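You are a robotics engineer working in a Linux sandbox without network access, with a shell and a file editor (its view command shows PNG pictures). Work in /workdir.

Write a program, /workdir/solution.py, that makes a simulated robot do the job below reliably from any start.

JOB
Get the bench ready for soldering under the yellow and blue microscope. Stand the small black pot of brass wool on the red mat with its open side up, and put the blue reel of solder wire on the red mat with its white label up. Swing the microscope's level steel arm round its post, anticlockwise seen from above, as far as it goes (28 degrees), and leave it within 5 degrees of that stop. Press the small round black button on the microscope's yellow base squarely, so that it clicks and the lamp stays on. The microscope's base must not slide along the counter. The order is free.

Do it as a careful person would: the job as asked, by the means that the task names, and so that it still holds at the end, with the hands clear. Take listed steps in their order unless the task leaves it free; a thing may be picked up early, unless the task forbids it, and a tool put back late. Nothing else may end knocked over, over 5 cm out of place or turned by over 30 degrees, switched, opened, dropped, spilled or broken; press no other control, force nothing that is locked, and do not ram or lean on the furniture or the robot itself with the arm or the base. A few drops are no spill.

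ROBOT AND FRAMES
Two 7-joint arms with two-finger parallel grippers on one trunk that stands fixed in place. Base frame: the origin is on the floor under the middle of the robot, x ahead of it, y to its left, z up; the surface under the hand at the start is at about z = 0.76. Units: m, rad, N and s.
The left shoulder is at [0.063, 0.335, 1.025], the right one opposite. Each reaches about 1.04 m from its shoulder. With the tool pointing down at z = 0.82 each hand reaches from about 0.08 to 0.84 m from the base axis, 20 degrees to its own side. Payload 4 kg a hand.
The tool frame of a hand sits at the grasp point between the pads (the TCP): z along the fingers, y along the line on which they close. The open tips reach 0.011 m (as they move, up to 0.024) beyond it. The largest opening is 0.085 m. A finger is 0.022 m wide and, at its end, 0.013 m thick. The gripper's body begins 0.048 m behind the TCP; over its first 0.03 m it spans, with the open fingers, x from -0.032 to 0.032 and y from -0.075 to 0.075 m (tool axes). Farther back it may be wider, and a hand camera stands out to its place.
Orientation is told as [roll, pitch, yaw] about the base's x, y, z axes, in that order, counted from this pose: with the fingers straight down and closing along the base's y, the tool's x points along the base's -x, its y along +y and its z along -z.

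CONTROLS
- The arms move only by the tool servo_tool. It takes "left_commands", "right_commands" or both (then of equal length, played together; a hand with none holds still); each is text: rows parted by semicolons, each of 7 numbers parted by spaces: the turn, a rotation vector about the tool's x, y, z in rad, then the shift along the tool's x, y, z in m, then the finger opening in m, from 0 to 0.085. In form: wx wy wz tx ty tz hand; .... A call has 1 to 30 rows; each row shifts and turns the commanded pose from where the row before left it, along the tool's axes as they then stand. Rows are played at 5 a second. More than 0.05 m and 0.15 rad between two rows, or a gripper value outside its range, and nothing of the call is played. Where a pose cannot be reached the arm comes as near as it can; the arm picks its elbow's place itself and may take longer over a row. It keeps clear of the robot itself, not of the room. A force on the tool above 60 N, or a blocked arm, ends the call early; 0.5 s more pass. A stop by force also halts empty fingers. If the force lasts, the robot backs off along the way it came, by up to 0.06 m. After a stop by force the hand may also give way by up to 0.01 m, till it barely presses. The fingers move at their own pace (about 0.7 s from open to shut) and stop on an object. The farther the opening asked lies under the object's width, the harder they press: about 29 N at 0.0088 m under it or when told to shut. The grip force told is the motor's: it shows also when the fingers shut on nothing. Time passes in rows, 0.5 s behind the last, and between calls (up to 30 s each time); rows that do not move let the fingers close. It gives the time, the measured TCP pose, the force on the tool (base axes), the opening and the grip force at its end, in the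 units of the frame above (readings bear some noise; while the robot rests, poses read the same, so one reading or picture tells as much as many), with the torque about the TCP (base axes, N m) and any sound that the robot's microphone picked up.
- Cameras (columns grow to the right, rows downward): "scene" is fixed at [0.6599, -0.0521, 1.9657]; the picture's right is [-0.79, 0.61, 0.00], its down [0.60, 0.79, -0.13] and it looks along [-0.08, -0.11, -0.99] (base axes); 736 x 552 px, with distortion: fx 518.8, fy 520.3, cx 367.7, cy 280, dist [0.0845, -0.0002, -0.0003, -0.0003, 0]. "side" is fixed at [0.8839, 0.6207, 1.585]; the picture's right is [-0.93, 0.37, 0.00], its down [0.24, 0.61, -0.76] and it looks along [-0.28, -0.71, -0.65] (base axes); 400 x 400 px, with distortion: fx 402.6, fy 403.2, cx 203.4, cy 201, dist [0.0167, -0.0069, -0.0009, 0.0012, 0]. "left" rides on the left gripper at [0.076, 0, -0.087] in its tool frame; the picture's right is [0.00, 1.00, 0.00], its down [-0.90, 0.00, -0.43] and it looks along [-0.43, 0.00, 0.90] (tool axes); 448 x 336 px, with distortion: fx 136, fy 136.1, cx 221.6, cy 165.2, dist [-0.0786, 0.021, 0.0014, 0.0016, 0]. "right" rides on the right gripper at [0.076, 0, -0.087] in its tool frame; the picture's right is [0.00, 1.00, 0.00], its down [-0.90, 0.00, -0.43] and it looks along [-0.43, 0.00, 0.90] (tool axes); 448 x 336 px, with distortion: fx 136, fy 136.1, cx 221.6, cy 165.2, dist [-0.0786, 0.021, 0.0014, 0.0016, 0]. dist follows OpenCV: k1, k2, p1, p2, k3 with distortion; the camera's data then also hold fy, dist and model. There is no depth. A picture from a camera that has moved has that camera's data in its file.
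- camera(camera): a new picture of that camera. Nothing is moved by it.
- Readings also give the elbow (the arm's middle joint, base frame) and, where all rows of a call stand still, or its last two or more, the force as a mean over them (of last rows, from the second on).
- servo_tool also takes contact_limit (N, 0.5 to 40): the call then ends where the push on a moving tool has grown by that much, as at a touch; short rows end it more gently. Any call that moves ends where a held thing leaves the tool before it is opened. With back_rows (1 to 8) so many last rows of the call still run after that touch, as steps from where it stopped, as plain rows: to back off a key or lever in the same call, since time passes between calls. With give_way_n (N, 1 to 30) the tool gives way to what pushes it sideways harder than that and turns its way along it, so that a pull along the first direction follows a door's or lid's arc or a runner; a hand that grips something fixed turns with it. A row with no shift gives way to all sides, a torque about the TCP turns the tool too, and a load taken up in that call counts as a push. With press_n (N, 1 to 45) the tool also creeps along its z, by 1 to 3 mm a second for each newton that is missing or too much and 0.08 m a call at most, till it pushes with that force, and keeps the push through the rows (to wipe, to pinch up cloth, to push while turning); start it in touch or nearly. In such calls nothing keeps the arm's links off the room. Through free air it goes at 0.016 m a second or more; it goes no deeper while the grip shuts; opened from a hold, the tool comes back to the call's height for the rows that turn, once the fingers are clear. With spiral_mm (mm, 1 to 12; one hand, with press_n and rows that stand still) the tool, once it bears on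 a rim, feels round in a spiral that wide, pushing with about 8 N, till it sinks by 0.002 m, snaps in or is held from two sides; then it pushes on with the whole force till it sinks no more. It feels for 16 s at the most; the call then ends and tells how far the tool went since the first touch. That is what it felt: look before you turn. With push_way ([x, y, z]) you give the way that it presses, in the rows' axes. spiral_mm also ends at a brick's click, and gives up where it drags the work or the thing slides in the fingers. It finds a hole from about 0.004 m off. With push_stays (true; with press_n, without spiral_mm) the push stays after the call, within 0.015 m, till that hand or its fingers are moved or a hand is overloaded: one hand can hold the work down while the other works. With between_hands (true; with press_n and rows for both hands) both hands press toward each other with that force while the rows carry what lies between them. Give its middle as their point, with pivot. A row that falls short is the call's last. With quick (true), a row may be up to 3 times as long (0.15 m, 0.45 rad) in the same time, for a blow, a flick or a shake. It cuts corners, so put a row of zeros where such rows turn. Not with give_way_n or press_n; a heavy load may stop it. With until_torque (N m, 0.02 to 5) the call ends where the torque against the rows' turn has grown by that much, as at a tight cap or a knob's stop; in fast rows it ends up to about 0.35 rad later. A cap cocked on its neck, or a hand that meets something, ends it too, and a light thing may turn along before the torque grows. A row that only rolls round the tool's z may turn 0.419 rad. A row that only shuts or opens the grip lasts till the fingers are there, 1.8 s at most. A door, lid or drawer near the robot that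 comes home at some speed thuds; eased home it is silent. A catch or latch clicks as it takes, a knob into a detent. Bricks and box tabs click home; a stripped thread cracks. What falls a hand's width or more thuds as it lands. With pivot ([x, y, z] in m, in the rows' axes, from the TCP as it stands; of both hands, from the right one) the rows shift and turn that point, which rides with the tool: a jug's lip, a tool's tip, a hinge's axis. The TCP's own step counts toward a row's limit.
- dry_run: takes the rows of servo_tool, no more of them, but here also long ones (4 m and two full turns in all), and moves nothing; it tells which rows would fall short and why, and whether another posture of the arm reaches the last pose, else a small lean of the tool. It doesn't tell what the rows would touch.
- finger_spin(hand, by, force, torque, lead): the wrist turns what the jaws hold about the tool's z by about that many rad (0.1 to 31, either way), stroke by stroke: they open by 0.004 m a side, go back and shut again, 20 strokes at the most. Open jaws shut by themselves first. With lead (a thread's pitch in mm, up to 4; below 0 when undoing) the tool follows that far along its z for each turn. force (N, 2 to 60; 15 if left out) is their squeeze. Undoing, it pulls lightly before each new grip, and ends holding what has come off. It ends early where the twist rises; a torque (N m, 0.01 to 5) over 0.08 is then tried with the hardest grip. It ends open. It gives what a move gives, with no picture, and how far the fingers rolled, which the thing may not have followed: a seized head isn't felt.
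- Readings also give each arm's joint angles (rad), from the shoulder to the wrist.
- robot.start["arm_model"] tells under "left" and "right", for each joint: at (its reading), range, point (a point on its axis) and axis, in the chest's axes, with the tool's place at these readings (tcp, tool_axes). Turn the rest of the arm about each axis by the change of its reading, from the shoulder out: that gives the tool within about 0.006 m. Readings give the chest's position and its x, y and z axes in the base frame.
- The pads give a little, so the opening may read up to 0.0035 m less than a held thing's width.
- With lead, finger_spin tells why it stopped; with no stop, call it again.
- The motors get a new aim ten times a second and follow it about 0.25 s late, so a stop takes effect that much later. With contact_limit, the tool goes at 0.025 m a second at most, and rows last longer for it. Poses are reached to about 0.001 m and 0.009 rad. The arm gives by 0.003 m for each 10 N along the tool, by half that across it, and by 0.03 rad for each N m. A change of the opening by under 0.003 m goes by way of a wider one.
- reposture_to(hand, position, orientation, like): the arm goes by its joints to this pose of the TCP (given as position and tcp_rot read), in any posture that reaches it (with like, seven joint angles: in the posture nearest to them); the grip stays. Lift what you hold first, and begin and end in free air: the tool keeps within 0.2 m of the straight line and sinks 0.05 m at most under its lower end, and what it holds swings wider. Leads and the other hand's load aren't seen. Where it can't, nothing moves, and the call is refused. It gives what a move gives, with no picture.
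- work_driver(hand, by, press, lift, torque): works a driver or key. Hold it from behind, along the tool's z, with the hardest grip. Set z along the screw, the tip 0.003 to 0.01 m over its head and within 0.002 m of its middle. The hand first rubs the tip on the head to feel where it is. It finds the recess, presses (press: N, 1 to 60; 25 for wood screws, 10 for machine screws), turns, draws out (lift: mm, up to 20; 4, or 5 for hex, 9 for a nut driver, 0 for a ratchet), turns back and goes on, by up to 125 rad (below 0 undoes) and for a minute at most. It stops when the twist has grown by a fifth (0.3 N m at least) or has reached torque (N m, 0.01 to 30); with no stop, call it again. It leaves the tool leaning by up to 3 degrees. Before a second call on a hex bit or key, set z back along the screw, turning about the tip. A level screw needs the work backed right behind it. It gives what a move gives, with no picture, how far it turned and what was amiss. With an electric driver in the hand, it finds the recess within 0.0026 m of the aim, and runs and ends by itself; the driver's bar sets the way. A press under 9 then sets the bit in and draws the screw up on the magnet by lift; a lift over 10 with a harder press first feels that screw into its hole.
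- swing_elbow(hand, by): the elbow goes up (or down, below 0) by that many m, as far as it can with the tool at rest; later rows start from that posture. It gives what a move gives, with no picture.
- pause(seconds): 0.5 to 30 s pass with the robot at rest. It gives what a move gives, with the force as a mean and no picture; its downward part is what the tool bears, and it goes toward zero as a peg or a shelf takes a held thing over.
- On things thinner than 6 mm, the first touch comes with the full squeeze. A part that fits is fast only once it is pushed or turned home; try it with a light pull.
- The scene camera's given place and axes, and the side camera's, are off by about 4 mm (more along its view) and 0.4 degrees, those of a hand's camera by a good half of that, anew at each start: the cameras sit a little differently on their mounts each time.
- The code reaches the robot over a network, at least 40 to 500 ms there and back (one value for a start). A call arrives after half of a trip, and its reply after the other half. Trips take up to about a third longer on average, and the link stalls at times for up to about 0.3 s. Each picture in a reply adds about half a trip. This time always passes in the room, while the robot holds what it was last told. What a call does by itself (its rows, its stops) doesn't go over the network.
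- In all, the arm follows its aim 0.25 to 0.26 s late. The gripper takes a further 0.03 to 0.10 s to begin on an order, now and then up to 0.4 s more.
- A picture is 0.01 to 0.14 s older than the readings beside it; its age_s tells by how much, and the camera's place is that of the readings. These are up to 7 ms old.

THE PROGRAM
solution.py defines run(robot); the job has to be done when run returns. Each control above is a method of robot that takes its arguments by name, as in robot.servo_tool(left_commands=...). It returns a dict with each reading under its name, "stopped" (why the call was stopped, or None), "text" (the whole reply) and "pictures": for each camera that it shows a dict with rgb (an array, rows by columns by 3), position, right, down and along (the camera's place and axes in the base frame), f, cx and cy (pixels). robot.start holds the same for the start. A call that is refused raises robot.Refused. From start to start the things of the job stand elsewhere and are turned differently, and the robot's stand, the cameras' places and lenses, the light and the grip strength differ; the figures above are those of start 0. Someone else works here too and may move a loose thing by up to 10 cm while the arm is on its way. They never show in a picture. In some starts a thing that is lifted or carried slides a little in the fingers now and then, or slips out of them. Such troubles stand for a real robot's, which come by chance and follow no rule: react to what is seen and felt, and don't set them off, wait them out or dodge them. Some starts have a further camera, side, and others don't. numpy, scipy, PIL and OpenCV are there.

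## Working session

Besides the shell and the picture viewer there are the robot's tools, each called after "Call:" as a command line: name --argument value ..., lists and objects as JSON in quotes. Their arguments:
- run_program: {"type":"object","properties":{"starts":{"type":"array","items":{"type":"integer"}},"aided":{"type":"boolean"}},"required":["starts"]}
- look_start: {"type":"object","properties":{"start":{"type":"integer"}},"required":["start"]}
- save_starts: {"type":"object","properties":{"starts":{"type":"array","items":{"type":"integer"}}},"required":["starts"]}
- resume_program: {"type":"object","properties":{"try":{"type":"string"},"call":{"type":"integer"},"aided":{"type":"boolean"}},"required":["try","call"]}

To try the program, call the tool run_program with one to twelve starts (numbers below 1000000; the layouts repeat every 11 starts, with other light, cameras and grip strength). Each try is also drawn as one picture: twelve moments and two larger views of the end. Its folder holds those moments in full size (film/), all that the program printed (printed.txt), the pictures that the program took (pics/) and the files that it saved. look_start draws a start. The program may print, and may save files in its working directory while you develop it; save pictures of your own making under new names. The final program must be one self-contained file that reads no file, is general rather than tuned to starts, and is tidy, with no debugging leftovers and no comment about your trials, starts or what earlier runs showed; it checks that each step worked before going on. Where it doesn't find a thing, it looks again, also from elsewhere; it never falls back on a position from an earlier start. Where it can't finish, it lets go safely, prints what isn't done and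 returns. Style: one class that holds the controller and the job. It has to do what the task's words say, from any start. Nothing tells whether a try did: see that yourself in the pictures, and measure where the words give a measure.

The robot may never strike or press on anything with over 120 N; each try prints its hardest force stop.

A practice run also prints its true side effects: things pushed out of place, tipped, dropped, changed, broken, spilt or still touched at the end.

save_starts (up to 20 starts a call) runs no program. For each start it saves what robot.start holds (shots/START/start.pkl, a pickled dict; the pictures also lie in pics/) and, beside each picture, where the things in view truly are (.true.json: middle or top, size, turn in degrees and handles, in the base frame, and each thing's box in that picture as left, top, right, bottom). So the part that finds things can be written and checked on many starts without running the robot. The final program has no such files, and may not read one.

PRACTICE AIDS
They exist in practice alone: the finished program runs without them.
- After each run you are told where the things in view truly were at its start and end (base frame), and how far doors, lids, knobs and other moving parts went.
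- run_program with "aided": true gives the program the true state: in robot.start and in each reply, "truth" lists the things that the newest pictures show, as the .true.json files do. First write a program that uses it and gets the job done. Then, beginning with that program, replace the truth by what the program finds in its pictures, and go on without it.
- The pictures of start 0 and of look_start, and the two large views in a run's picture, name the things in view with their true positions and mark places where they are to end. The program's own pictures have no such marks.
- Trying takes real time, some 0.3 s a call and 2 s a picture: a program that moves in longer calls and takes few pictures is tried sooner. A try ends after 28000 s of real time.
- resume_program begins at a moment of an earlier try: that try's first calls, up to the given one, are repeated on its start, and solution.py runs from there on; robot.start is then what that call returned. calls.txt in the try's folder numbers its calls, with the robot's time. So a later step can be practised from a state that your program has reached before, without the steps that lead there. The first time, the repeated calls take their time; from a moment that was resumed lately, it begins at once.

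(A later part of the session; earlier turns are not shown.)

```bash
cd /workdir; ls; ls runs; wc -l dev/main.py; sed -n 1,420p dev/main.py
```

```text
dev
pics
runs
shots
solution.py
start0
view
002_start0
003_start0
004_start0
005_start0
006_start0
007_start0
008_start0
009_start0
010_start0
010_start3
989 dev/main.py
"""Gets the bench ready for soldering under the microscope.

The lamp's button is pressed, the microscope's arm is swung to its stop, and then the pot of brass
wool and the reel of solder are carried to bare places on the red mat. The mat lies too far off for a
hand that points down, so both are gripped with the hand nearly level and go in low, under the
microscope's arm. Every move is first rehearsed on a model of the robot and the microscope.

Poses are 4 x 4 matrices of the tool frame. A place is (x, y, yaw) on the bench. A solid is a cylinder
(one end, other end, radius). A pattern is a list of (shade, points): where a thing shows which colour.
"""
import itertools
from collections import namedtuple

import cv2
import numpy as np
from scipy import ndimage
from scipy.sparse import coo_matrix
from scipy.sparse.csgraph import dijkstra
from scipy.spatial.transform import Rotation

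DEGREE = np.pi / 180
UP = np.array([0.0, 0.0, 1.0])
BENCH = 0.76
HANDS = ("right", "left")
WIDE_OPEN = 0.085
TOOL_DOWN = np.diag([-1.0, 1.0, -1.0])

# Spheres (x, y, z, radius) that cover the hand, in the tool frame, and the sizes of the arm.
HAND_SPHERES = np.array(
    [(0, 0, 0.005, 0.028), (0, 0, -0.075, 0.038), (-0.04, 0, -0.1, 0.025), (0.082, 0, -0.096, 0.023)]
    + [(0, side * y, z, 0.02) for side in (-1, 1) for y, z in ((0.04, 0), (0.06, -0.04), (0.06, -0.075))]
    + [(0.055, y, -0.15, 0.026) for y in (-0.025, 0.025)]
    + [(0, 0, z, 0.043) for z in (-0.12, -0.155, -0.19, -0.225, -0.26)]
    + [(0, 0, -0.31, 0.055)])
UPPER_ARM, FOREARM, WRIST_TO_TCP, LINK_RADIUS = 0.421, 0.314, 0.31, 0.052

# The microscope, with the foot of its post as origin.
BASE_LOW, BASE_HIGH, BASE_TOP = np.array([-0.05, -0.06]), np.array([0.15, 0.13]), 0.022
PLATE_LOW, PLATE_HIGH = np.array([-0.04, -0.052]), np.array([0.14, 0.122])
BUTTON = np.array([-0.01, 0.095, 0.024])
ROD_HEIGHT, ROD_RADIUS, HEAD_REACH, TRAVEL = 0.262, 0.01, 0.352, 28 * DEGREE
STAND_SOLIDS = [((0, 0, 0), (0, 0, 0.34), 0.013), ((0, 0, 0), (0, 0, 0.04), 0.025),
                ((0, 0, 0.2), (0, 0, 0.29), 0.025)]
ARM_SOLIDS = [((0, 0, ROD_HEIGHT), (0.27, 0, ROD_HEIGHT), ROD_RADIUS),
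              ((0.289, -0.008, 0.21), (0.289, -0.008, 0.295), 0.038),
              ((HEAD_REACH, 0, 0.112), (HEAD_REACH, 0, 0.29), 0.046),
              ((0.38, 0, 0.25), (0.38, 0, 0.37), 0.048)]
MAT_TOP = 0.005

# How the pot and the reel are held and carried.
CARRY_DIP, BEYOND_TCP, STAND_OFF = 23 * DEGREE, 0.007, 0.055
BENCH_LIFT, MAT_LIFT, ENTRY_HEIGHT = 0.035, 0.02, 0.26
MAP_CORNER, MAP_SHAPE, MAP_CELL = np.array([0.15, -0.9]), (250, 450), 0.004


def ramp(value, low, high):
    return np.clip((value - low) / (high - low), 0, 1)


def wrap(angle):
    return (angle + np.pi) % (2 * np.pi) - np.pi


def heading(angle):
    return np.stack([np.cos(angle), np.sin(angle), np.zeros_like(angle)], -1)


def lattice(*axes):
    return np.stack(np.meshgrid(*axes, indexing="ij"), -1)


def rings(radii, height, count=16):
    circle = heading(np.arange(count) * 2 * np.pi / count)
    return np.concatenate([radius * circle + height * UP for radius in radii])


def patch(xs, ys, height):
    return lattice(np.linspace(*xs), np.linspace(*ys), [height]).reshape(-1, 3)


def plate_outline(outward):
    low, high = PLATE_LOW, PLATE_HIGH
    return np.concatenate([
        patch((low[0] - outward, high[0] + outward, 2), (low[1] + 0.015, high[1] - 0.015, 12), BASE_TOP),
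        patch((low[0] + 0.015, high[0] - 0.015, 12), (low[1] - outward, high[1] + outward, 2), BASE_TOP)])


def put(points, place):
    """Takes points from the axes of one or more places on the bench to the base frame."""
    x, y, yaw = np.moveaxis(np.asarray(place, float), -1, 0)[..., None]
    u, v, height = np.asarray(points, float).T
    cos, sin = np.cos(yaw), np.sin(yaw)
    return np.stack([x + u * cos - v * sin, y + u * sin + v * cos, 0 * x + BENCH + height], -1)


def tool_pose(point, azimuth, dip):
    """The pose whose fingers point toward azimuth and dip below level, with the camera on top."""
    fingers = np.cos(dip) * heading(azimuth) - np.sin(dip) * UP
    across = heading(azimuth - np.pi / 2)
    pose = np.zeros(np.shape(point)[:-1] + (4, 4))
    for column, value in enumerate((np.cross(across, fingers), across, fingers, point)):
        pose[..., :3, column] = value
    pose[..., 3, 3] = 1
    return pose


def level_pose(place, height):
    """The carrying pose, at this height over the bench, for a thing at this place."""
    point = put([(-BEYOND_TCP, 0, 0)], place)[..., 0, :] + np.multiply.outer(height, UP)
    return tool_pose(point, np.asarray(place)[..., 2], CARRY_DIP)


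def behind(place, distance):
    return place - distance * heading(place[..., 2])


def hand_spheres(poses):
    return HAND_SPHERES[:, :3] @ poses[:, :3, :3].transpose(0, 2, 1) + poses[:, None, :3, 3]


def subdivide(path, step, turn=0.1):
    """Adds poses to a path until no two in a row differ by more than step and turn."""
    poses = [path[0]]
    for start, end in zip(path[:-1], path[1:]):
        shift = end[:3, 3] - start[:3, 3]
        twist = Rotation.from_matrix(start[:3, :3].T @ end[:3, :3]).as_rotvec()
        count = int(np.ceil(max(np.linalg.norm(shift) / step, np.linalg.norm(twist) / turn, 1e-3)))
        for share in np.arange(1, count + 1) / count:
            pose = start.copy()
            pose[:3, 3] += share * shift
            pose[:3, :3] = start[:3, :3] @ Rotation.from_rotvec(share * twist).as_matrix()
            poses.append(pose)
    return np.array(poses)


def gap(points, solids):
    """The distance from each point to the nearest solid."""
    nearest = np.full(points.shape[:-1], np.inf)
    for start, end, radius in solids:
        length = np.linalg.norm(end - start)
        offset = points - (start + end) / 2
        along = offset @ (end - start) / length
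        across = np.sqrt(np.maximum(np.einsum("...i,...i", offset, offset) - along ** 2, 0))
        beyond = np.maximum(np.abs(along) - length / 2, 0)
        nearest = np.minimum(nearest, np.hypot(np.maximum(across - radius, 0), beyond))
    return nearest


Thing = namedtuple("Thing", "name radius height grip_height least_score pattern")
POT = Thing("pot of brass wool", 0.026, 0.028, 0.025, 0.3, [
    ("brass", rings((0.006, 0.013, 0.017), 0.025, 8)),
    ("brass", rings((0.0185, 0.0205), 0.025)),
    ("dark", rings((0.0235, 0.025), 0.028)),
    ("light", rings((0.038,), 0.014))])
REEL = Thing("reel of solder", 0.024, 0.022, 0.023, 0.47, [
    ("white", rings((0.008, 0.015, 0.0175), 0.022)),
    ("blue", rings((0.0205, 0.0228), 0.022)),
    ("not blue", rings((0.036,), 0.011))])
PLATE_MIDDLE = np.append((PLATE_LOW + PLATE_HIGH) / 2, 0)
PLATE_PATTERN = [("yellow", rings((0.03, 0.055, 0.075), BASE_TOP, 12)),
                 ("not yellow", rings((0.135,), BASE_TOP))]
BASE_PATTERN = [
    ("yellow", np.concatenate([plate_outline(-0.0015), plate_outline(-0.005)]) - PLATE_MIDDLE),
    ("not yellow", np.concatenate([plate_outline(0.0015), plate_outline(0.005)]) - PLATE_MIDDLE),
    ("not yellow", np.concatenate([patch((0.028, 0.064, 4), (0.056, 0.104, 4), BASE_TOP),
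                                   rings((0.018,), 0.03), rings((0.003,), 0, 6) + BUTTON]) - PLATE_MIDDLE)]
BUTTON_PATTERN = [("not yellow", rings((0.003, 0.006, 0.0075), BUTTON[2])),
                  ("yellow", rings((0.0095, 0.011, 0.014), BASE_TOP))]
ARM_PATTERN = [
    ("blue", np.concatenate([patch((0.27, 0.3, 4), (-0.02, 0.02, 9), height) for height in (0.25, 0.27, 0.293)])),
    ("yellow", np.concatenate([rings((0.02, 0.032, 0.038), height) for height in (0.24, 0.28)]) + (HEAD_REACH, 0, 0))]


class SolderingBench:
    def __init__(self, robot):
        self.robot = robot
        self.reading = robot.start
        self.aim = {hand: self.tcp(hand) for hand in HANDS}
        self.opening = dict.fromkeys(HANDS, WIDE_OPEN)
        self.arms = {hand: self.read_arm_model(hand) for hand in HANDS}
        self.parked = set()
        self.random = np.random.default_rng(0)
        self.base = None
        self.arm_angle = None
        self.scene_shift = np.zeros(3)
        self.close_view = None
        self.mat = np.zeros(MAP_SHAPE, bool)
        self.bare_mat = self.to_mat = None
        self.places = {}
        self.map_points = lattice(*(MAP_CORNER[i] + MAP_CELL * np.arange(MAP_SHAPE[i]) for i in (0, 1)), [BENCH])[:, :, 0]

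    # ------------------------------------------------------------------ the model of the arms

    def read_arm_model(self, hand):
        start = self.robot.start
        model, axes, chest = start["arm_model"][hand], np.array(start["chest axes"]), np.array(start["chest position"])
        tool = np.eye(4)
        tool[:3, :3] = Rotation.from_matrix((np.array(model["tool_axes"]) @ axes).T).as_matrix()
        tool[:3, 3] = np.array(model["tcp"]) @ axes + chest
        directions = np.array(model["axis"]) @ axes
        return {"at": np.array(model["at"]), "range": np.array(model["range"]).T, "tool": tool,
                "point": np.array(model["point"]) @ axes + chest,
                "axis": directions / np.linalg.norm(directions, axis=1, keepdims=True)}

    def tcp(self, hand):
        pose = np.eye(4)
        pose[:3, :3] = Rotation.from_euler("xyz", self.reading[hand + "_tcp_rot"]).as_matrix() @ TOOL_DOWN
        pose[:3, 3] = self.reading[hand + "_position"]
        return pose

    def joints(self, hand):
        return np.array([self.reading[hand + "_joint angles"]])

    def chain(self, hand, postures):
        """The tool's pose, and the joints' points and axes, for each posture."""
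        arm = self.arms[hand]
        frame = np.tile(np.eye(4), (len(postures), 1, 1))
        joint = frame.copy()
        points, axes = [], []
        for point, axis, angle in zip(arm["point"], arm["axis"], (postures - arm["at"]).T):
            points.append(frame[:, :3, :3] @ point + frame[:, :3, 3])
            axes.append(frame[:, :3, :3] @ axis)
            joint[:, :3, :3] = Rotation.from_rotvec(angle[:, None] * axis).as_matrix()
            joint[:, :3, 3] = point - joint[:, :3, :3] @ point
            frame = frame @ joint
        return frame @ arm["tool"], np.stack(points, 1), np.stack(axes, 1)

    def reach(self, hand, postures, pose, rounds):
        """Takes each posture to the pose with the least joint motion, as the robot's servo does."""
        low, high = self.arms[hand]["range"]
        for _ in range(rounds):
            tool, points, axes = self.chain(hand, postures)
            turn = Rotation.from_matrix(pose[:3, :3] @ tool[:, :3, :3].transpose(0, 2, 1)).as_rotvec()
            error = np.concatenate([pose[:3, 3] - tool[:, :3, 3], 0.3 * turn], 1)
            effect = np.concatenate([np.cross(axes, tool[:, None, :3, 3] - points), 0.3 * axes], 2)
            damped = effect.transpose(0, 2, 1) @ effect + 1e-4 * np.eye(6)
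            change = (effect @ np.linalg.solve(damped, error[..., None]))[..., 0]
            change /= np.maximum(1, np.abs(change).max(1, keepdims=True) / 0.3)
            postures = np.clip(postures + change, low + 0.08, high - 0.08)
        return postures, np.linalg.norm(error, axis=1) < 0.002

    def microscope_solids(self, with_arm=True):
        if self.base is None:
            return [(np.array([1.5, 0, 0]), np.array([1.5, 0, BENCH + 0.37]), 1.0)]
        solids = [(*put([start, end], self.base), radius) for start, end, radius in STAND_SOLIDS]
        if with_arm:
            place = (*self.base[:2], self.arm_angle)
            solids += [(*put([start, end], place), radius) for start, end, radius in ARM_SOLIDS]
        return solids

    def trunk_solids(self):
        shoulders = [self.arms[hand]["point"][1] for hand in HANDS]
        return [(0 * UP, 2 * UP, 0.045)] + [(point * (1, 1, 0), point + 0.06 * UP, 0.06) for point in shoulders]

    def clearance(self, hand, postures, solids, hand_low=False):
        """How near each posture comes to the solids, the robot itself and what may stand on the bench."""
        other = HANDS[hand == HANDS[0]]
        other_tool, other_points, _ = self.chain(other, self.joints(other))
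        corners = [*other_points[0, [1, 3, 5]], other_tool[0, :3, 3]]
        solids = solids + list(zip(corners[:-1], corners[1:], (0.07, 0.07, 0.1)))
        tool, points, _ = self.chain(hand, postures)
        shoulder, elbow, wrist = (points[:, [i]] for i in (1, 3, 5))
        share = np.linspace(0, 1, 9)[:, None]
        upper_arm, forearm = elbow + share[:6] * (shoulder - elbow), elbow + share * (wrist - elbow)
        links = np.concatenate([upper_arm, forearm], 1)
        spheres = hand_spheres(tool)
        radii = HAND_SPHERES[:, 3]
        gaps = [gap(spheres, solids + self.trunk_solids()) - radii,
                gap(links, solids + self.trunk_solids()[:1]) - LINK_RADIUS,
                np.linalg.norm(spheres[:, None] - upper_arm[:, :, None], axis=3).min(1) - radii - LINK_RADIUS,
                links[..., 2] - LINK_RADIUS - (BENCH + 0.05)]
        if not hand_low:
            gaps.append(spheres[..., 2] - radii - (BENCH + 0.15))
        return np.concatenate(gaps, 1).min(1)

    def rehearse(self, hand, postures, path, solids):
        """Rates how well the arm follows the path from each posture: below 0 it can't do so safely."""
        trace, able = [], np.ones(len(postures), bool)
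        for pose in subdivide(path, 0.02):
            postures, reached = self.reach(hand, postures, pose, 3)
            able &= reached
            trace.append(postures)
        trace = np.array(trace)
        room = self.clearance(hand, trace.reshape(-1, 7), solids, hand_low=True).reshape(len(trace), -1).min(0)
        low, high = self.arms[hand]["range"]
        slack = np.minimum(trace - low, high - trace).min((0, 2))
        elbow = self.chain(hand, trace.reshape(-1, 7))[1][:, 3, 2].reshape(len(trace), -1).min(0)
        rating = 100 * np.minimum(room, 0.035) + 3 * np.minimum(slack, 0.35) + 4 * (elbow - BENCH)
        return np.where(able & (room > 0.008) & (slack > 0.1), rating, -1)

    def joint_route(self, hand, goal):
        """Postures that lead to the goal through free air: straight, or by the best of many detours."""
        start, solids = self.joints(hand)[0], self.microscope_solids()
        detours = (start + goal) / 2 + self.random.normal(0, 1, (240, 7)) * np.linspace(0, 0.9, 240)[:, None]
        low, high = self.arms[hand]["range"]
        detours = np.clip(detours, low + 0.15, high - 0.15)
        needed = np.clip(self.clearance(hand, np.array([start, goal]), solids).min() - 0.003, 0.008, 0.05)
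        share = np.linspace(0, 1, 25)[:, None]
        for batch in np.split(detours, [1, 40, 120]):
            trace = np.concatenate([end + share * (batch[:, None] - end) for end in (start, goal)], 1)
            room = self.clearance(hand, trace.reshape(-1, 7), solids).reshape(len(batch), -1).min(1)
            for detour in batch[room > needed][:1]:
                return [detour, goal]
        return None

    # ------------------------------------------------------------------ moving

    def follow(self, hand, path, step=0.03, turn=0.1, **options):
        """Moves the tool from its present aim through the poses. Tells why it stopped early, if it did."""
        poses = subdivide([self.aim[hand], *path], step, turn)
        moves = np.linalg.inv(poses[:-1]) @ poses[1:]
        rows = np.column_stack([Rotation.from_matrix(moves[:, :3, :3]).as_rotvec(), moves[:, :3, 3],
                                np.full(len(moves), self.opening[hand])])
        self.parked.discard(hand)
        for first in range(0, len(rows), 30):
            text = "; ".join(" ".join(f"{value:.5f}" for value in row) for row in rows[first:first + 30])
            self.reading = self.robot.servo_tool(**{hand + "_commands": text}, **options)
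            self.aim[hand] = poses[min(first + 30, len(rows))]
            if self.reading["stopped"]:
                self.aim[hand] = self.tcp(hand)
                return self.reading["stopped"]
        return None

    def move(self, hand, path, step=0.03, **options):
        stopped = self.follow(hand, path, step, **options)
        if stopped:
            raise RuntimeError(f"the {hand} hand was stopped: {stopped}")

    def set_fingers(self, hand, opening):
        self.opening[hand] = opening
        self.follow(hand, [self.aim[hand]] * 2)

    def get_ready(self, hand, paths, with_arm=True):
        """Brings the arm to the start of the path that suits it best, in a posture that lasts through it.

        Gives the index of that path, or None if the arm can follow none of them.
        """
        now, (low, high) = self.joints(hand), self.arms[hand]["range"]
        options = []
        for index, path in enumerate(paths):
            seeds = np.concatenate([now, self.random.uniform(0.8 * low, 0.8 * high, (159, 7))])
            postures, reached = self.reach(hand, seeds, path[0], 40)
            postures = postures[reached]
            if len(postures):
                postures = postures[self.clearance(hand, postures, self.microscope_solids()) > 0.03]
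            if len(postures):
                rating = self.rehearse(hand, postures, path, self.microscope_solids(with_arm))
                worth = rating - 0.1 * np.abs(postures - now).sum(1)
                options += [(worth[i], index, postures[i]) for i in np.flatnonzero(rating >= 0)]
        for _, index, posture in sorted(options, key=lambda option: -option[0])[:8]:
            route = self.joint_route(hand, posture)
            if route is not None and self.repose(hand, route):
                self.move(hand, paths[index][:1])
                return index
        return None

    def repose(self, hand, route):
        """Goes by the joints, in steps short enough for the robot to keep to the rehearsed way."""
        self.parked.discard(hand)
        for goal in route:
            start = self.joints(hand)[0]
            count = int(np.ceil(np.abs(goal - start).max() / 0.7 - 0.02))
            for posture in np.linspace(start, goal, count + 1)[1:]:
                pose = self.chain(hand, posture[None])[0][0]
                angles = Rotation.from_matrix(pose[:3, :3] @ TOOL_DOWN).as_euler("xyz")
                try:
                    self.reading = self.robot.reposture_to(
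                        hand=hand, position=pose[:3, 3].tolist(), orientation=angles.tolist(), like=posture.tolist())
                except self.robot.Refused:
                    return False
                self.aim[hand] = pose
                if self.reading["stopped"]:
                    self.aim[hand] = self.tcp(hand)
                    raise RuntimeError(f"the {hand} arm was stopped: {self.reading['stopped']}")
        return True

    def any_hand_ready(self, paths, purpose, with_arm=True):
        for hand in HANDS:
            self.park(but=hand)
            index = self.get_ready(hand, paths, with_arm)
            if index is not None:
                return hand, paths[index]
        raise RuntimeError(f"neither arm can safely reach {purpose}")

    def park(self, but=None):
        """Takes the arms out to their sides, clear of the work and of the cameras' view."""
        for hand in HANDS:
            if hand != but and hand not in self.parked:
                side = np.sign(self.arms[hand]["point"][1][1])
                point = np.array([0.33, 0.6 * side, BENCH + 0.45])
                paths = [[tool_pose(point, azimuth * DEGREE, 85 * DEGREE)] for azimuth in (-120, -60, 0, 60, 120, 180)]
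                if self.get_ready(hand, paths) is None:
                    raise RuntimeError(f"the {hand} arm has no free way aside")
                self.parked.add(hand)

    # ------------------------------------------------------------------ seeing

    def look(self, camera):
        if camera in HANDS:
            self.reading = self.robot.pause(seconds=0.5)
        return self.read_picture(camera, self.robot.camera(camera=camera)["pictures"][camera])

    def read_picture(self, camera, picture):
        """Adds to a picture how well each pixel fits each shade, with the bench top taken as white."""
        view = {key: np.array(picture[key], float) for key in ("position", "right", "down", "along", "cx", "cy")}
        view.update(camera=camera, fx=picture["f"], fy=picture.get("fy", picture["f"]),
                    dist=picture.get("dist", (0, 0, 0, 0, 0)),
                    solids=[] if self.base is None else self.microscope_solids())
        if camera == "scene":
            view["position"] += self.scene_shift
        rgb = np.asarray(picture["rgb"], np.float32)
        palest = rgb.min(2)
        rgb = rgb / np.median(rgb[palest >= np.percentile(palest, 85)], axis=0)
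        red, green, blue = np.moveaxis(rgb, 2, 0)
        top, bottom = rgb.max(2), rgb.min(2)
        warm = (np.minimum(red, green) - blue) / (top + 0.1) * (red > green)
        shades = {
            "yellow": ramp(warm, 0.05, 0.45) * ramp(top, 0.3, 0.5),
            "brass": ramp(warm, 0.06, 0.26) * ramp(top, 1.1, 0.8),
            "blue": ramp((blue - red) / (top + 0.1), 0.08, 0.35),
```

```bash
cd /workdir; sed -n 420,720p dev/main.py
```

```text
            "blue": ramp((blue - red) / (top + 0.1), 0.08, 0.35),
            "red": ramp((red - np.maximum(green, blue)) / (top + 0.1), 0.3, 0.5),
            "dark": ramp(top, 0.6, 0.3) * ramp(warm, 0.35, 0.1),
            "light": ramp(top, 0.2, 0.5) * ramp(warm, 0.3, 0.15),
            "white": ramp(bottom, 0.3, 0.7) * ramp(top - bottom, 0.35, 0.1),
            "bare": ramp(bottom, 0.65, 0.8) * ramp(top - bottom, 0.12, 0.06),
            "brightness": rgb.sum(2)}
        view["shades"] = {**shades, "not yellow": 1 - shades["yellow"], "not blue": 1 - shades["blue"]}
        return view

    @staticmethod
    def project(view, points):
        offset = points - view["position"]
        depth = np.maximum(offset @ view["along"], 1e-6)
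        x, y = (np.clip(offset @ view[axis] / depth, -3, 3) for axis in ("right", "down"))
        k1, k2, p1, p2, k3 = view["dist"]
        r2 = x * x + y * y
        scale = 1 + r2 * (k1 + r2 * (k2 + r2 * k3))
        column = view["cx"] + view["fx"] * (x * scale + 2 * p1 * x * y + p2 * (r2 + 2 * x * x))
        row = view["cy"] + view["fy"] * (y * scale + 2 * p2 * x * y + p1 * (r2 + 2 * y * y))
        return np.where(r2 < 9, row, -9), column

    def sample(self, view, shade, points):
        return ndimage.map_coordinates(view["shades"][shade], self.project(view, points), order=1)

    def visible(self, view, points):
        """Which points lie in the picture, behind neither the fingers nor the microscope."""
        seen = self.sample(view, "brightness", points) > 0
        if view["camera"] in HANDS:
            seen &= self.project(view, points)[0] < view["cy"] + 0.08 * view["fy"]
        if view["solids"]:
            rays = view["position"] - points[seen]
            length, run = np.linalg.norm(rays, axis=1), np.zeros(len(rays))
            for _ in range(24):
                room = gap(points[seen] + rays * (run / length)[:, None], view["solids"])
                run = np.minimum(run + room, length)
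            seen[seen] = run >= length
        return seen

    def match(self, view, pattern, places, stands):
        level = self.support(places[:, :2])[:, None, None] * UP if stands else 0
        score = np.ones(len(places))
        for shade, points in pattern:
            score *= self.sample(view, shade, put(points, places) + level).mean(1)
        return score

    def fit(self, view, pattern, guess, span, turn=0.0, stands=False):
        """The place within span and turn of the guess where the pattern fits best, and its score.

        A thing that stands is sought at the height of what lies under it.
        """
        place = np.array(guess, float)
        for span, step, turn, turn_step in ((span, 0.004, turn, 3 * DEGREE),
                                            (min(span, 0.005), 0.001, min(turn, 3 * DEGREE), 0.4 * DEGREE)):
            shifts = step * np.arange(-int(span / step), int(span / step) + 1)
            turns = turn_step * np.arange(-int(turn / turn_step), int(turn / turn_step) + 1)
            places = place + lattice(shifts, shifts, turns).reshape(-1, 3)
            score = self.match(view, pattern, places, stands)
            place = places[score.argmax()]
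        weight = np.maximum(score - 0.95 * score.max(), 1e-12)
        return weight @ places / weight.sum(), score.max()

    def map_value(self, chart, points):
        cells = np.moveaxis((points[..., :2] - MAP_CORNER) / MAP_CELL, -1, 0)
        return ndimage.map_coordinates(np.asarray(chart, float), cells, order=1)

    def chart(self, views, shade, height):
        """A map of where the bench shows this shade; the first view that sees a point decides."""
        known, chart = np.zeros(MAP_SHAPE, bool), np.zeros(MAP_SHAPE)
        for view in views:
            points = self.map_points[~known] + height * UP
            seen = self.visible(view, points)
            chart[~known] = seen * self.sample(view, shade, points)
            known[~known] = seen
        return chart

    def on_base(self, points, margin=0.0):
        offset = points[..., :2] - self.base[:2]
        local = np.stack([offset @ heading(self.base[2] + turn)[:2] for turn in (0, np.pi / 2)], -1)
        return ((local > BASE_LOW - margin) & (local < BASE_HIGH + margin)).all(-1)

    def support(self, points):
        """The height over the bench of what lies under these points."""
        return np.where(self.on_base(points), BASE_TOP, MAT_TOP * self.map_value(self.mat, points))

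    def overviews(self):
        """Ever more pictures of the bench: from the fixed cameras, then from the hands."""
        self.park()
        for camera in ("scene", "side"):
            if camera in self.robot.start["pictures"]:
                yield self.look(camera)
        for x, y in ((0.35, -0.2), (0.35, 0.2), (0.35, -0.45), (0.55, 0.0)):
            pose = tool_pose(np.array([x, y, BENCH + 0.46]), 0.0, 85 * DEGREE)
            yield self.look(self.any_hand_ready([[pose]], "a place to look from")[0])

    def find_base(self, view, guess=None):
        """The place of the microscope's base, or None."""
        if guess is None:
            places = self.map_points[::4, ::4].reshape(-1, 3) * (1, 1, 0)
            middle, turn = places[self.match(view, PLATE_PATTERN, places, False).argmax()], np.pi
        else:
            middle, turn = (*put([PLATE_MIDDLE], guess)[0, :2], guess[2]), 6 * DEGREE
        middle, score = self.fit(view, BASE_PATTERN, middle, 0.032, turn)
        return np.append(put([-PLATE_MIDDLE], middle)[0, :2], middle[2]) if score > 0.2 else None

    def find_arm_angle(self, view, base):
        place, score = self.fit(view, ARM_PATTERN, base, 0.0, np.pi)
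        return place[2] if score > 0.15 else None

    def find_thing(self, view, thing, near=None):
        """Where the thing stands the right way up in this view, or None. The place is noted."""
        if near is None:
            points = self.map_points.reshape(-1, 3)
            places = points[self.sample(view, thing.pattern[0][0], points + thing.height * UP) > 0.2] * (1, 1, 0)
            score = self.match(view, thing.pattern, places, True)
            places, score = places[score > 0.05], score[score > 0.05]
            score *= self.visible(view, put([thing.height * UP], places)[:, 0])
            if not score.any():
                return None
            place, score = self.fit(view, thing.pattern, places[score.argmax()], 0.006, stands=True)
        else:
            place, score = self.fit(view, thing.pattern, (*near[:2], 0), 0.12, stands=True)
        print("    score", thing.name, view["camera"], round(score, 2), np.round(place[:2], 4))
        if score < thing.least_score:
            return None
        self.places[thing.name] = place[:2]
        return place[:2]

    # ------------------------------------------------------------------ the microscope

    def locate_microscope(self):
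        for view in self.overviews():
            rough = self.find_base(view)
            angle = None if rough is None else self.find_arm_angle(view, rough)
            if angle is not None:
                break
        else:
            raise RuntimeError("the microscope was not found")
        self.base, self.arm_angle = rough, angle
        for offset in ((-0.13, 0.1, 0.25), (-0.1, 0.16, 0.3), (-0.16, 0.02, 0.3)):
            pose = tool_pose(put([offset], rough)[0], rough[2], 65 * DEGREE)
            close_view = self.look(self.any_hand_ready([[pose]], "a view of the microscope")[0])
            exact = self.find_base(close_view, rough)
            if exact is not None:
                break
        else:
            raise RuntimeError("the microscope's base was not seen from close by")
        self.base, self.close_view = exact, close_view
        if view["camera"] == "scene":
            self.scene_shift = (put([PLATE_MIDDLE], exact) - put([PLATE_MIDDLE], rough))[0]
        print("microscope", np.round(rough, 4), np.round(exact, 4), np.degrees(angle))

    def light_gain(self, before, after):
        """How much brighter the bench under the microscope's head has become, or None if it is hidden."""
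        gains = []
        for radii in (np.linspace(0.01, 0.075, 8), np.linspace(0.16, 0.26, 8)):
            points = put(rings(radii, MAT_TOP, 32) + (HEAD_REACH, 0, 0), (*self.base[:2], self.arm_angle))
            points = points[self.visible(before, points) & self.visible(after, points)]
            if len(points) < 8:
                return None
            gains.append(np.median(self.sample(after, "brightness", points) / self.sample(before, "brightness", points)))
        return gains[0] / gains[1]

    def press_button(self):
        """One press from straight above with shut fingers. Tells whether it clicked."""
        aside = put([BUTTON + (-0.1, 0.05, 0.05)], self.base)[0]
        button = put([BUTTON], self.base)[0]
        points = (aside + 0.2 * UP, aside, button + 0.05 * UP, button + 0.02 * UP)
        paths = [[tool_pose(point, self.base[2] + azimuth * DEGREE, np.pi / 2) for point in points]
                 for azimuth in (60, 100, 140, 180)]
        hand, path = self.any_hand_ready(paths, "the button")
        try:
            self.opening[hand] = 0.06
            self.move(hand, path[1:2])
            self.move(hand, path[2:3], 0.015)
            place, score = self.fit(self.look(hand), BUTTON_PATTERN, (*button[:2], 0), 0.016)
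            print("button", np.round(place, 4), score)
            if score < 0.4:
                raise RuntimeError("the button was not seen under the hand")
            self.set_fingers(hand, 0.0)
            above, below = path[2].copy(), path[2].copy()
            above[:3, 3], below[:3, 3] = (*place[:2], button[2] + 0.034), (*place[:2], button[2] + 0.014)
            self.move(hand, [above], 0.005)
            self.follow(hand, [below], 0.0007, contact_limit=4)
            print("pressed", self.reading["text"][-300:], self.reading[hand + "_position"], self.reading[hand + "_wrist_force"])
            clicked = "click" in str(self.reading.get("heard"))
            self.follow(hand, [above], 0.005)
            return clicked or "click" in str(self.reading.get("heard"))
        finally:
            self.follow(hand, path[2::-1], 0.02)
            self.set_fingers(hand, WIDE_OPEN)

    def switch_lamp_on(self):
        self.park()
        before = self.look("scene")
        for _ in range(4):
            clicked = self.press_button()
            self.park()
            after = self.look("scene")
            gain = self.light_gain(before, after)
            print("lamp", clicked, gain)
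            if clicked if gain is None else gain > (1.04 if clicked else 1.15):
                return
            before = after
        raise RuntimeError("the lamp does not come on")

    def measure_arm_angle(self):
        for view in self.overviews():
            angle = self.find_arm_angle(view, self.base)
            if angle is not None:
                self.arm_angle = angle
                return angle
        raise RuntimeError("the microscope's arm was not found")

    def push_arm(self, stop):
        """Pushes the arm round with a finger, the last part step by step. Tells whether the stop was felt."""
        def astride(angle, radius=0.175, rise=0.002):
            return tool_pose(put([(radius, 0, ROD_HEIGHT + rise)], (*self.base[:2], angle))[0], angle, 50 * DEGREE)

        def push(angle):
            self.reading = self.robot.pause(seconds=0.5)
            return -np.dot(self.reading[hand + "_mean force"], heading(angle + np.pi / 2))

        start, opening, lead = self.arm_angle, 0.056, 5 * DEGREE
        steps = stop + lead + np.arange(-2.4, 3.5, 0.3) * DEGREE
        arc = [astride(angle) for angle in np.linspace(start, steps[0], 16)]
        path = [astride(start, 0.12, 0.13), astride(start, 0.155, 0.05), *arc, astride(stop, 0.12, 0.13)]
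        hand, _ = self.any_hand_ready([path], "the microscope's arm", with_arm=False)
        try:
            self.opening[hand] = opening
            self.move(hand, path[1:2], 0.015)
            self.move(hand, arc[:1], 0.004, contact_limit=5)
            idle = push(start)
            self.move(hand, arc[1:], 0.003)
            for angle in steps:
                self.move(hand, [astride(angle)])
                force = push(angle) - idle
                print("  swing", round(np.degrees(angle - lead - start), 2), round(force, 2))
                if force > 2.0:
                    return True
            return False
        finally:
            offset = self.tcp(hand)[:2, 3] - self.base[:2]
            self.arm_angle = angle = max(start, start + wrap(np.arctan2(offset[1], offset[0]) - lead - start))
            self.follow(hand, [astride(angle)], 0.003)
            self.follow(hand, [astride(angle, 0.155, 0.05), astride(angle, 0.12, 0.13)], 0.015)
            self.set_fingers(hand, WIDE_OPEN)

    def resting_arm_angle(self):
        """The arm may drift back a little from its stop, so it is watched until it stands still."""
        angle = self.measure_arm_angle()
        for _ in range(10):
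            self.reading = self.robot.pause(seconds=4)
            earlier, angle = angle, self.measure_arm_angle()
            print("  arm angle", np.degrees(angle), self.reading["t"])
            if abs(angle - earlier) < 0.2 * DEGREE:
                break
        return angle

    def swing_arm(self):
        stop = self.measure_arm_angle() + TRAVEL
        for _ in range(3):
            felt = self.push_arm(stop)
            short = wrap(stop - self.resting_arm_angle())
            print("short", np.degrees(short))
            if felt and short < 5 * DEGREE:
                return
        raise RuntimeError(f"it rests {short / DEGREE:.1f} degrees from where its stop should be")

    # ------------------------------------------------------------------ planning a carry

    def disc(self, place, radius):
        return np.linalg.norm(self.map_points[..., :2] - place, axis=2) < radius

    def survey_mat(self):
        """Notes the mat's outline and its bare red parts."""
        near_head = self.disc(put([(HEAD_REACH, 0, 0)], (*self.base[:2], self.arm_angle))[0, :2], 0.3)
        views = [self.close_view]
        for view in self.overviews():
            views.append(view)
            red = self.chart(views, "red", MAT_TOP)
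            solid = ndimage.binary_opening((red > 0.5) & near_head, iterations=2)
            labels, count = ndimage.label(ndimage.binary_dilation(solid, iterations=5))
            areas = ndimage.sum(solid, labels, range(count + 1)) * MAP_CELL ** 2
            if areas.max() > 0.008:
                break
        else:
            raise RuntimeError("the red mat was not found")
        cells = np.argwhere(solid & (labels == areas.argmax()))[:, ::-1]
        outline = cv2.boxPoints(cv2.minAreaRect(cells.astype(np.float32))).round().astype(np.int32)
        self.mat = cv2.fillConvexPoly(np.zeros(MAP_SHAPE, np.uint8), outline, 1) > 0
        self.to_mat = ndimage.distance_transform_edt(~self.mat) * MAP_CELL
        self.bare_mat = red * (self.to_mat < 0.01)

    def on_mat(self, thing):
        place = self.places.get(thing.name)
        return place is not None and self.mat[self.disc(place, thing.radius - 0.006)].all()

    def free_spots(self, thing):
        """Bare places on the mat, best first, that leave room on the robot's side for what is still to come."""
        other = REEL if thing is POT else POT
```

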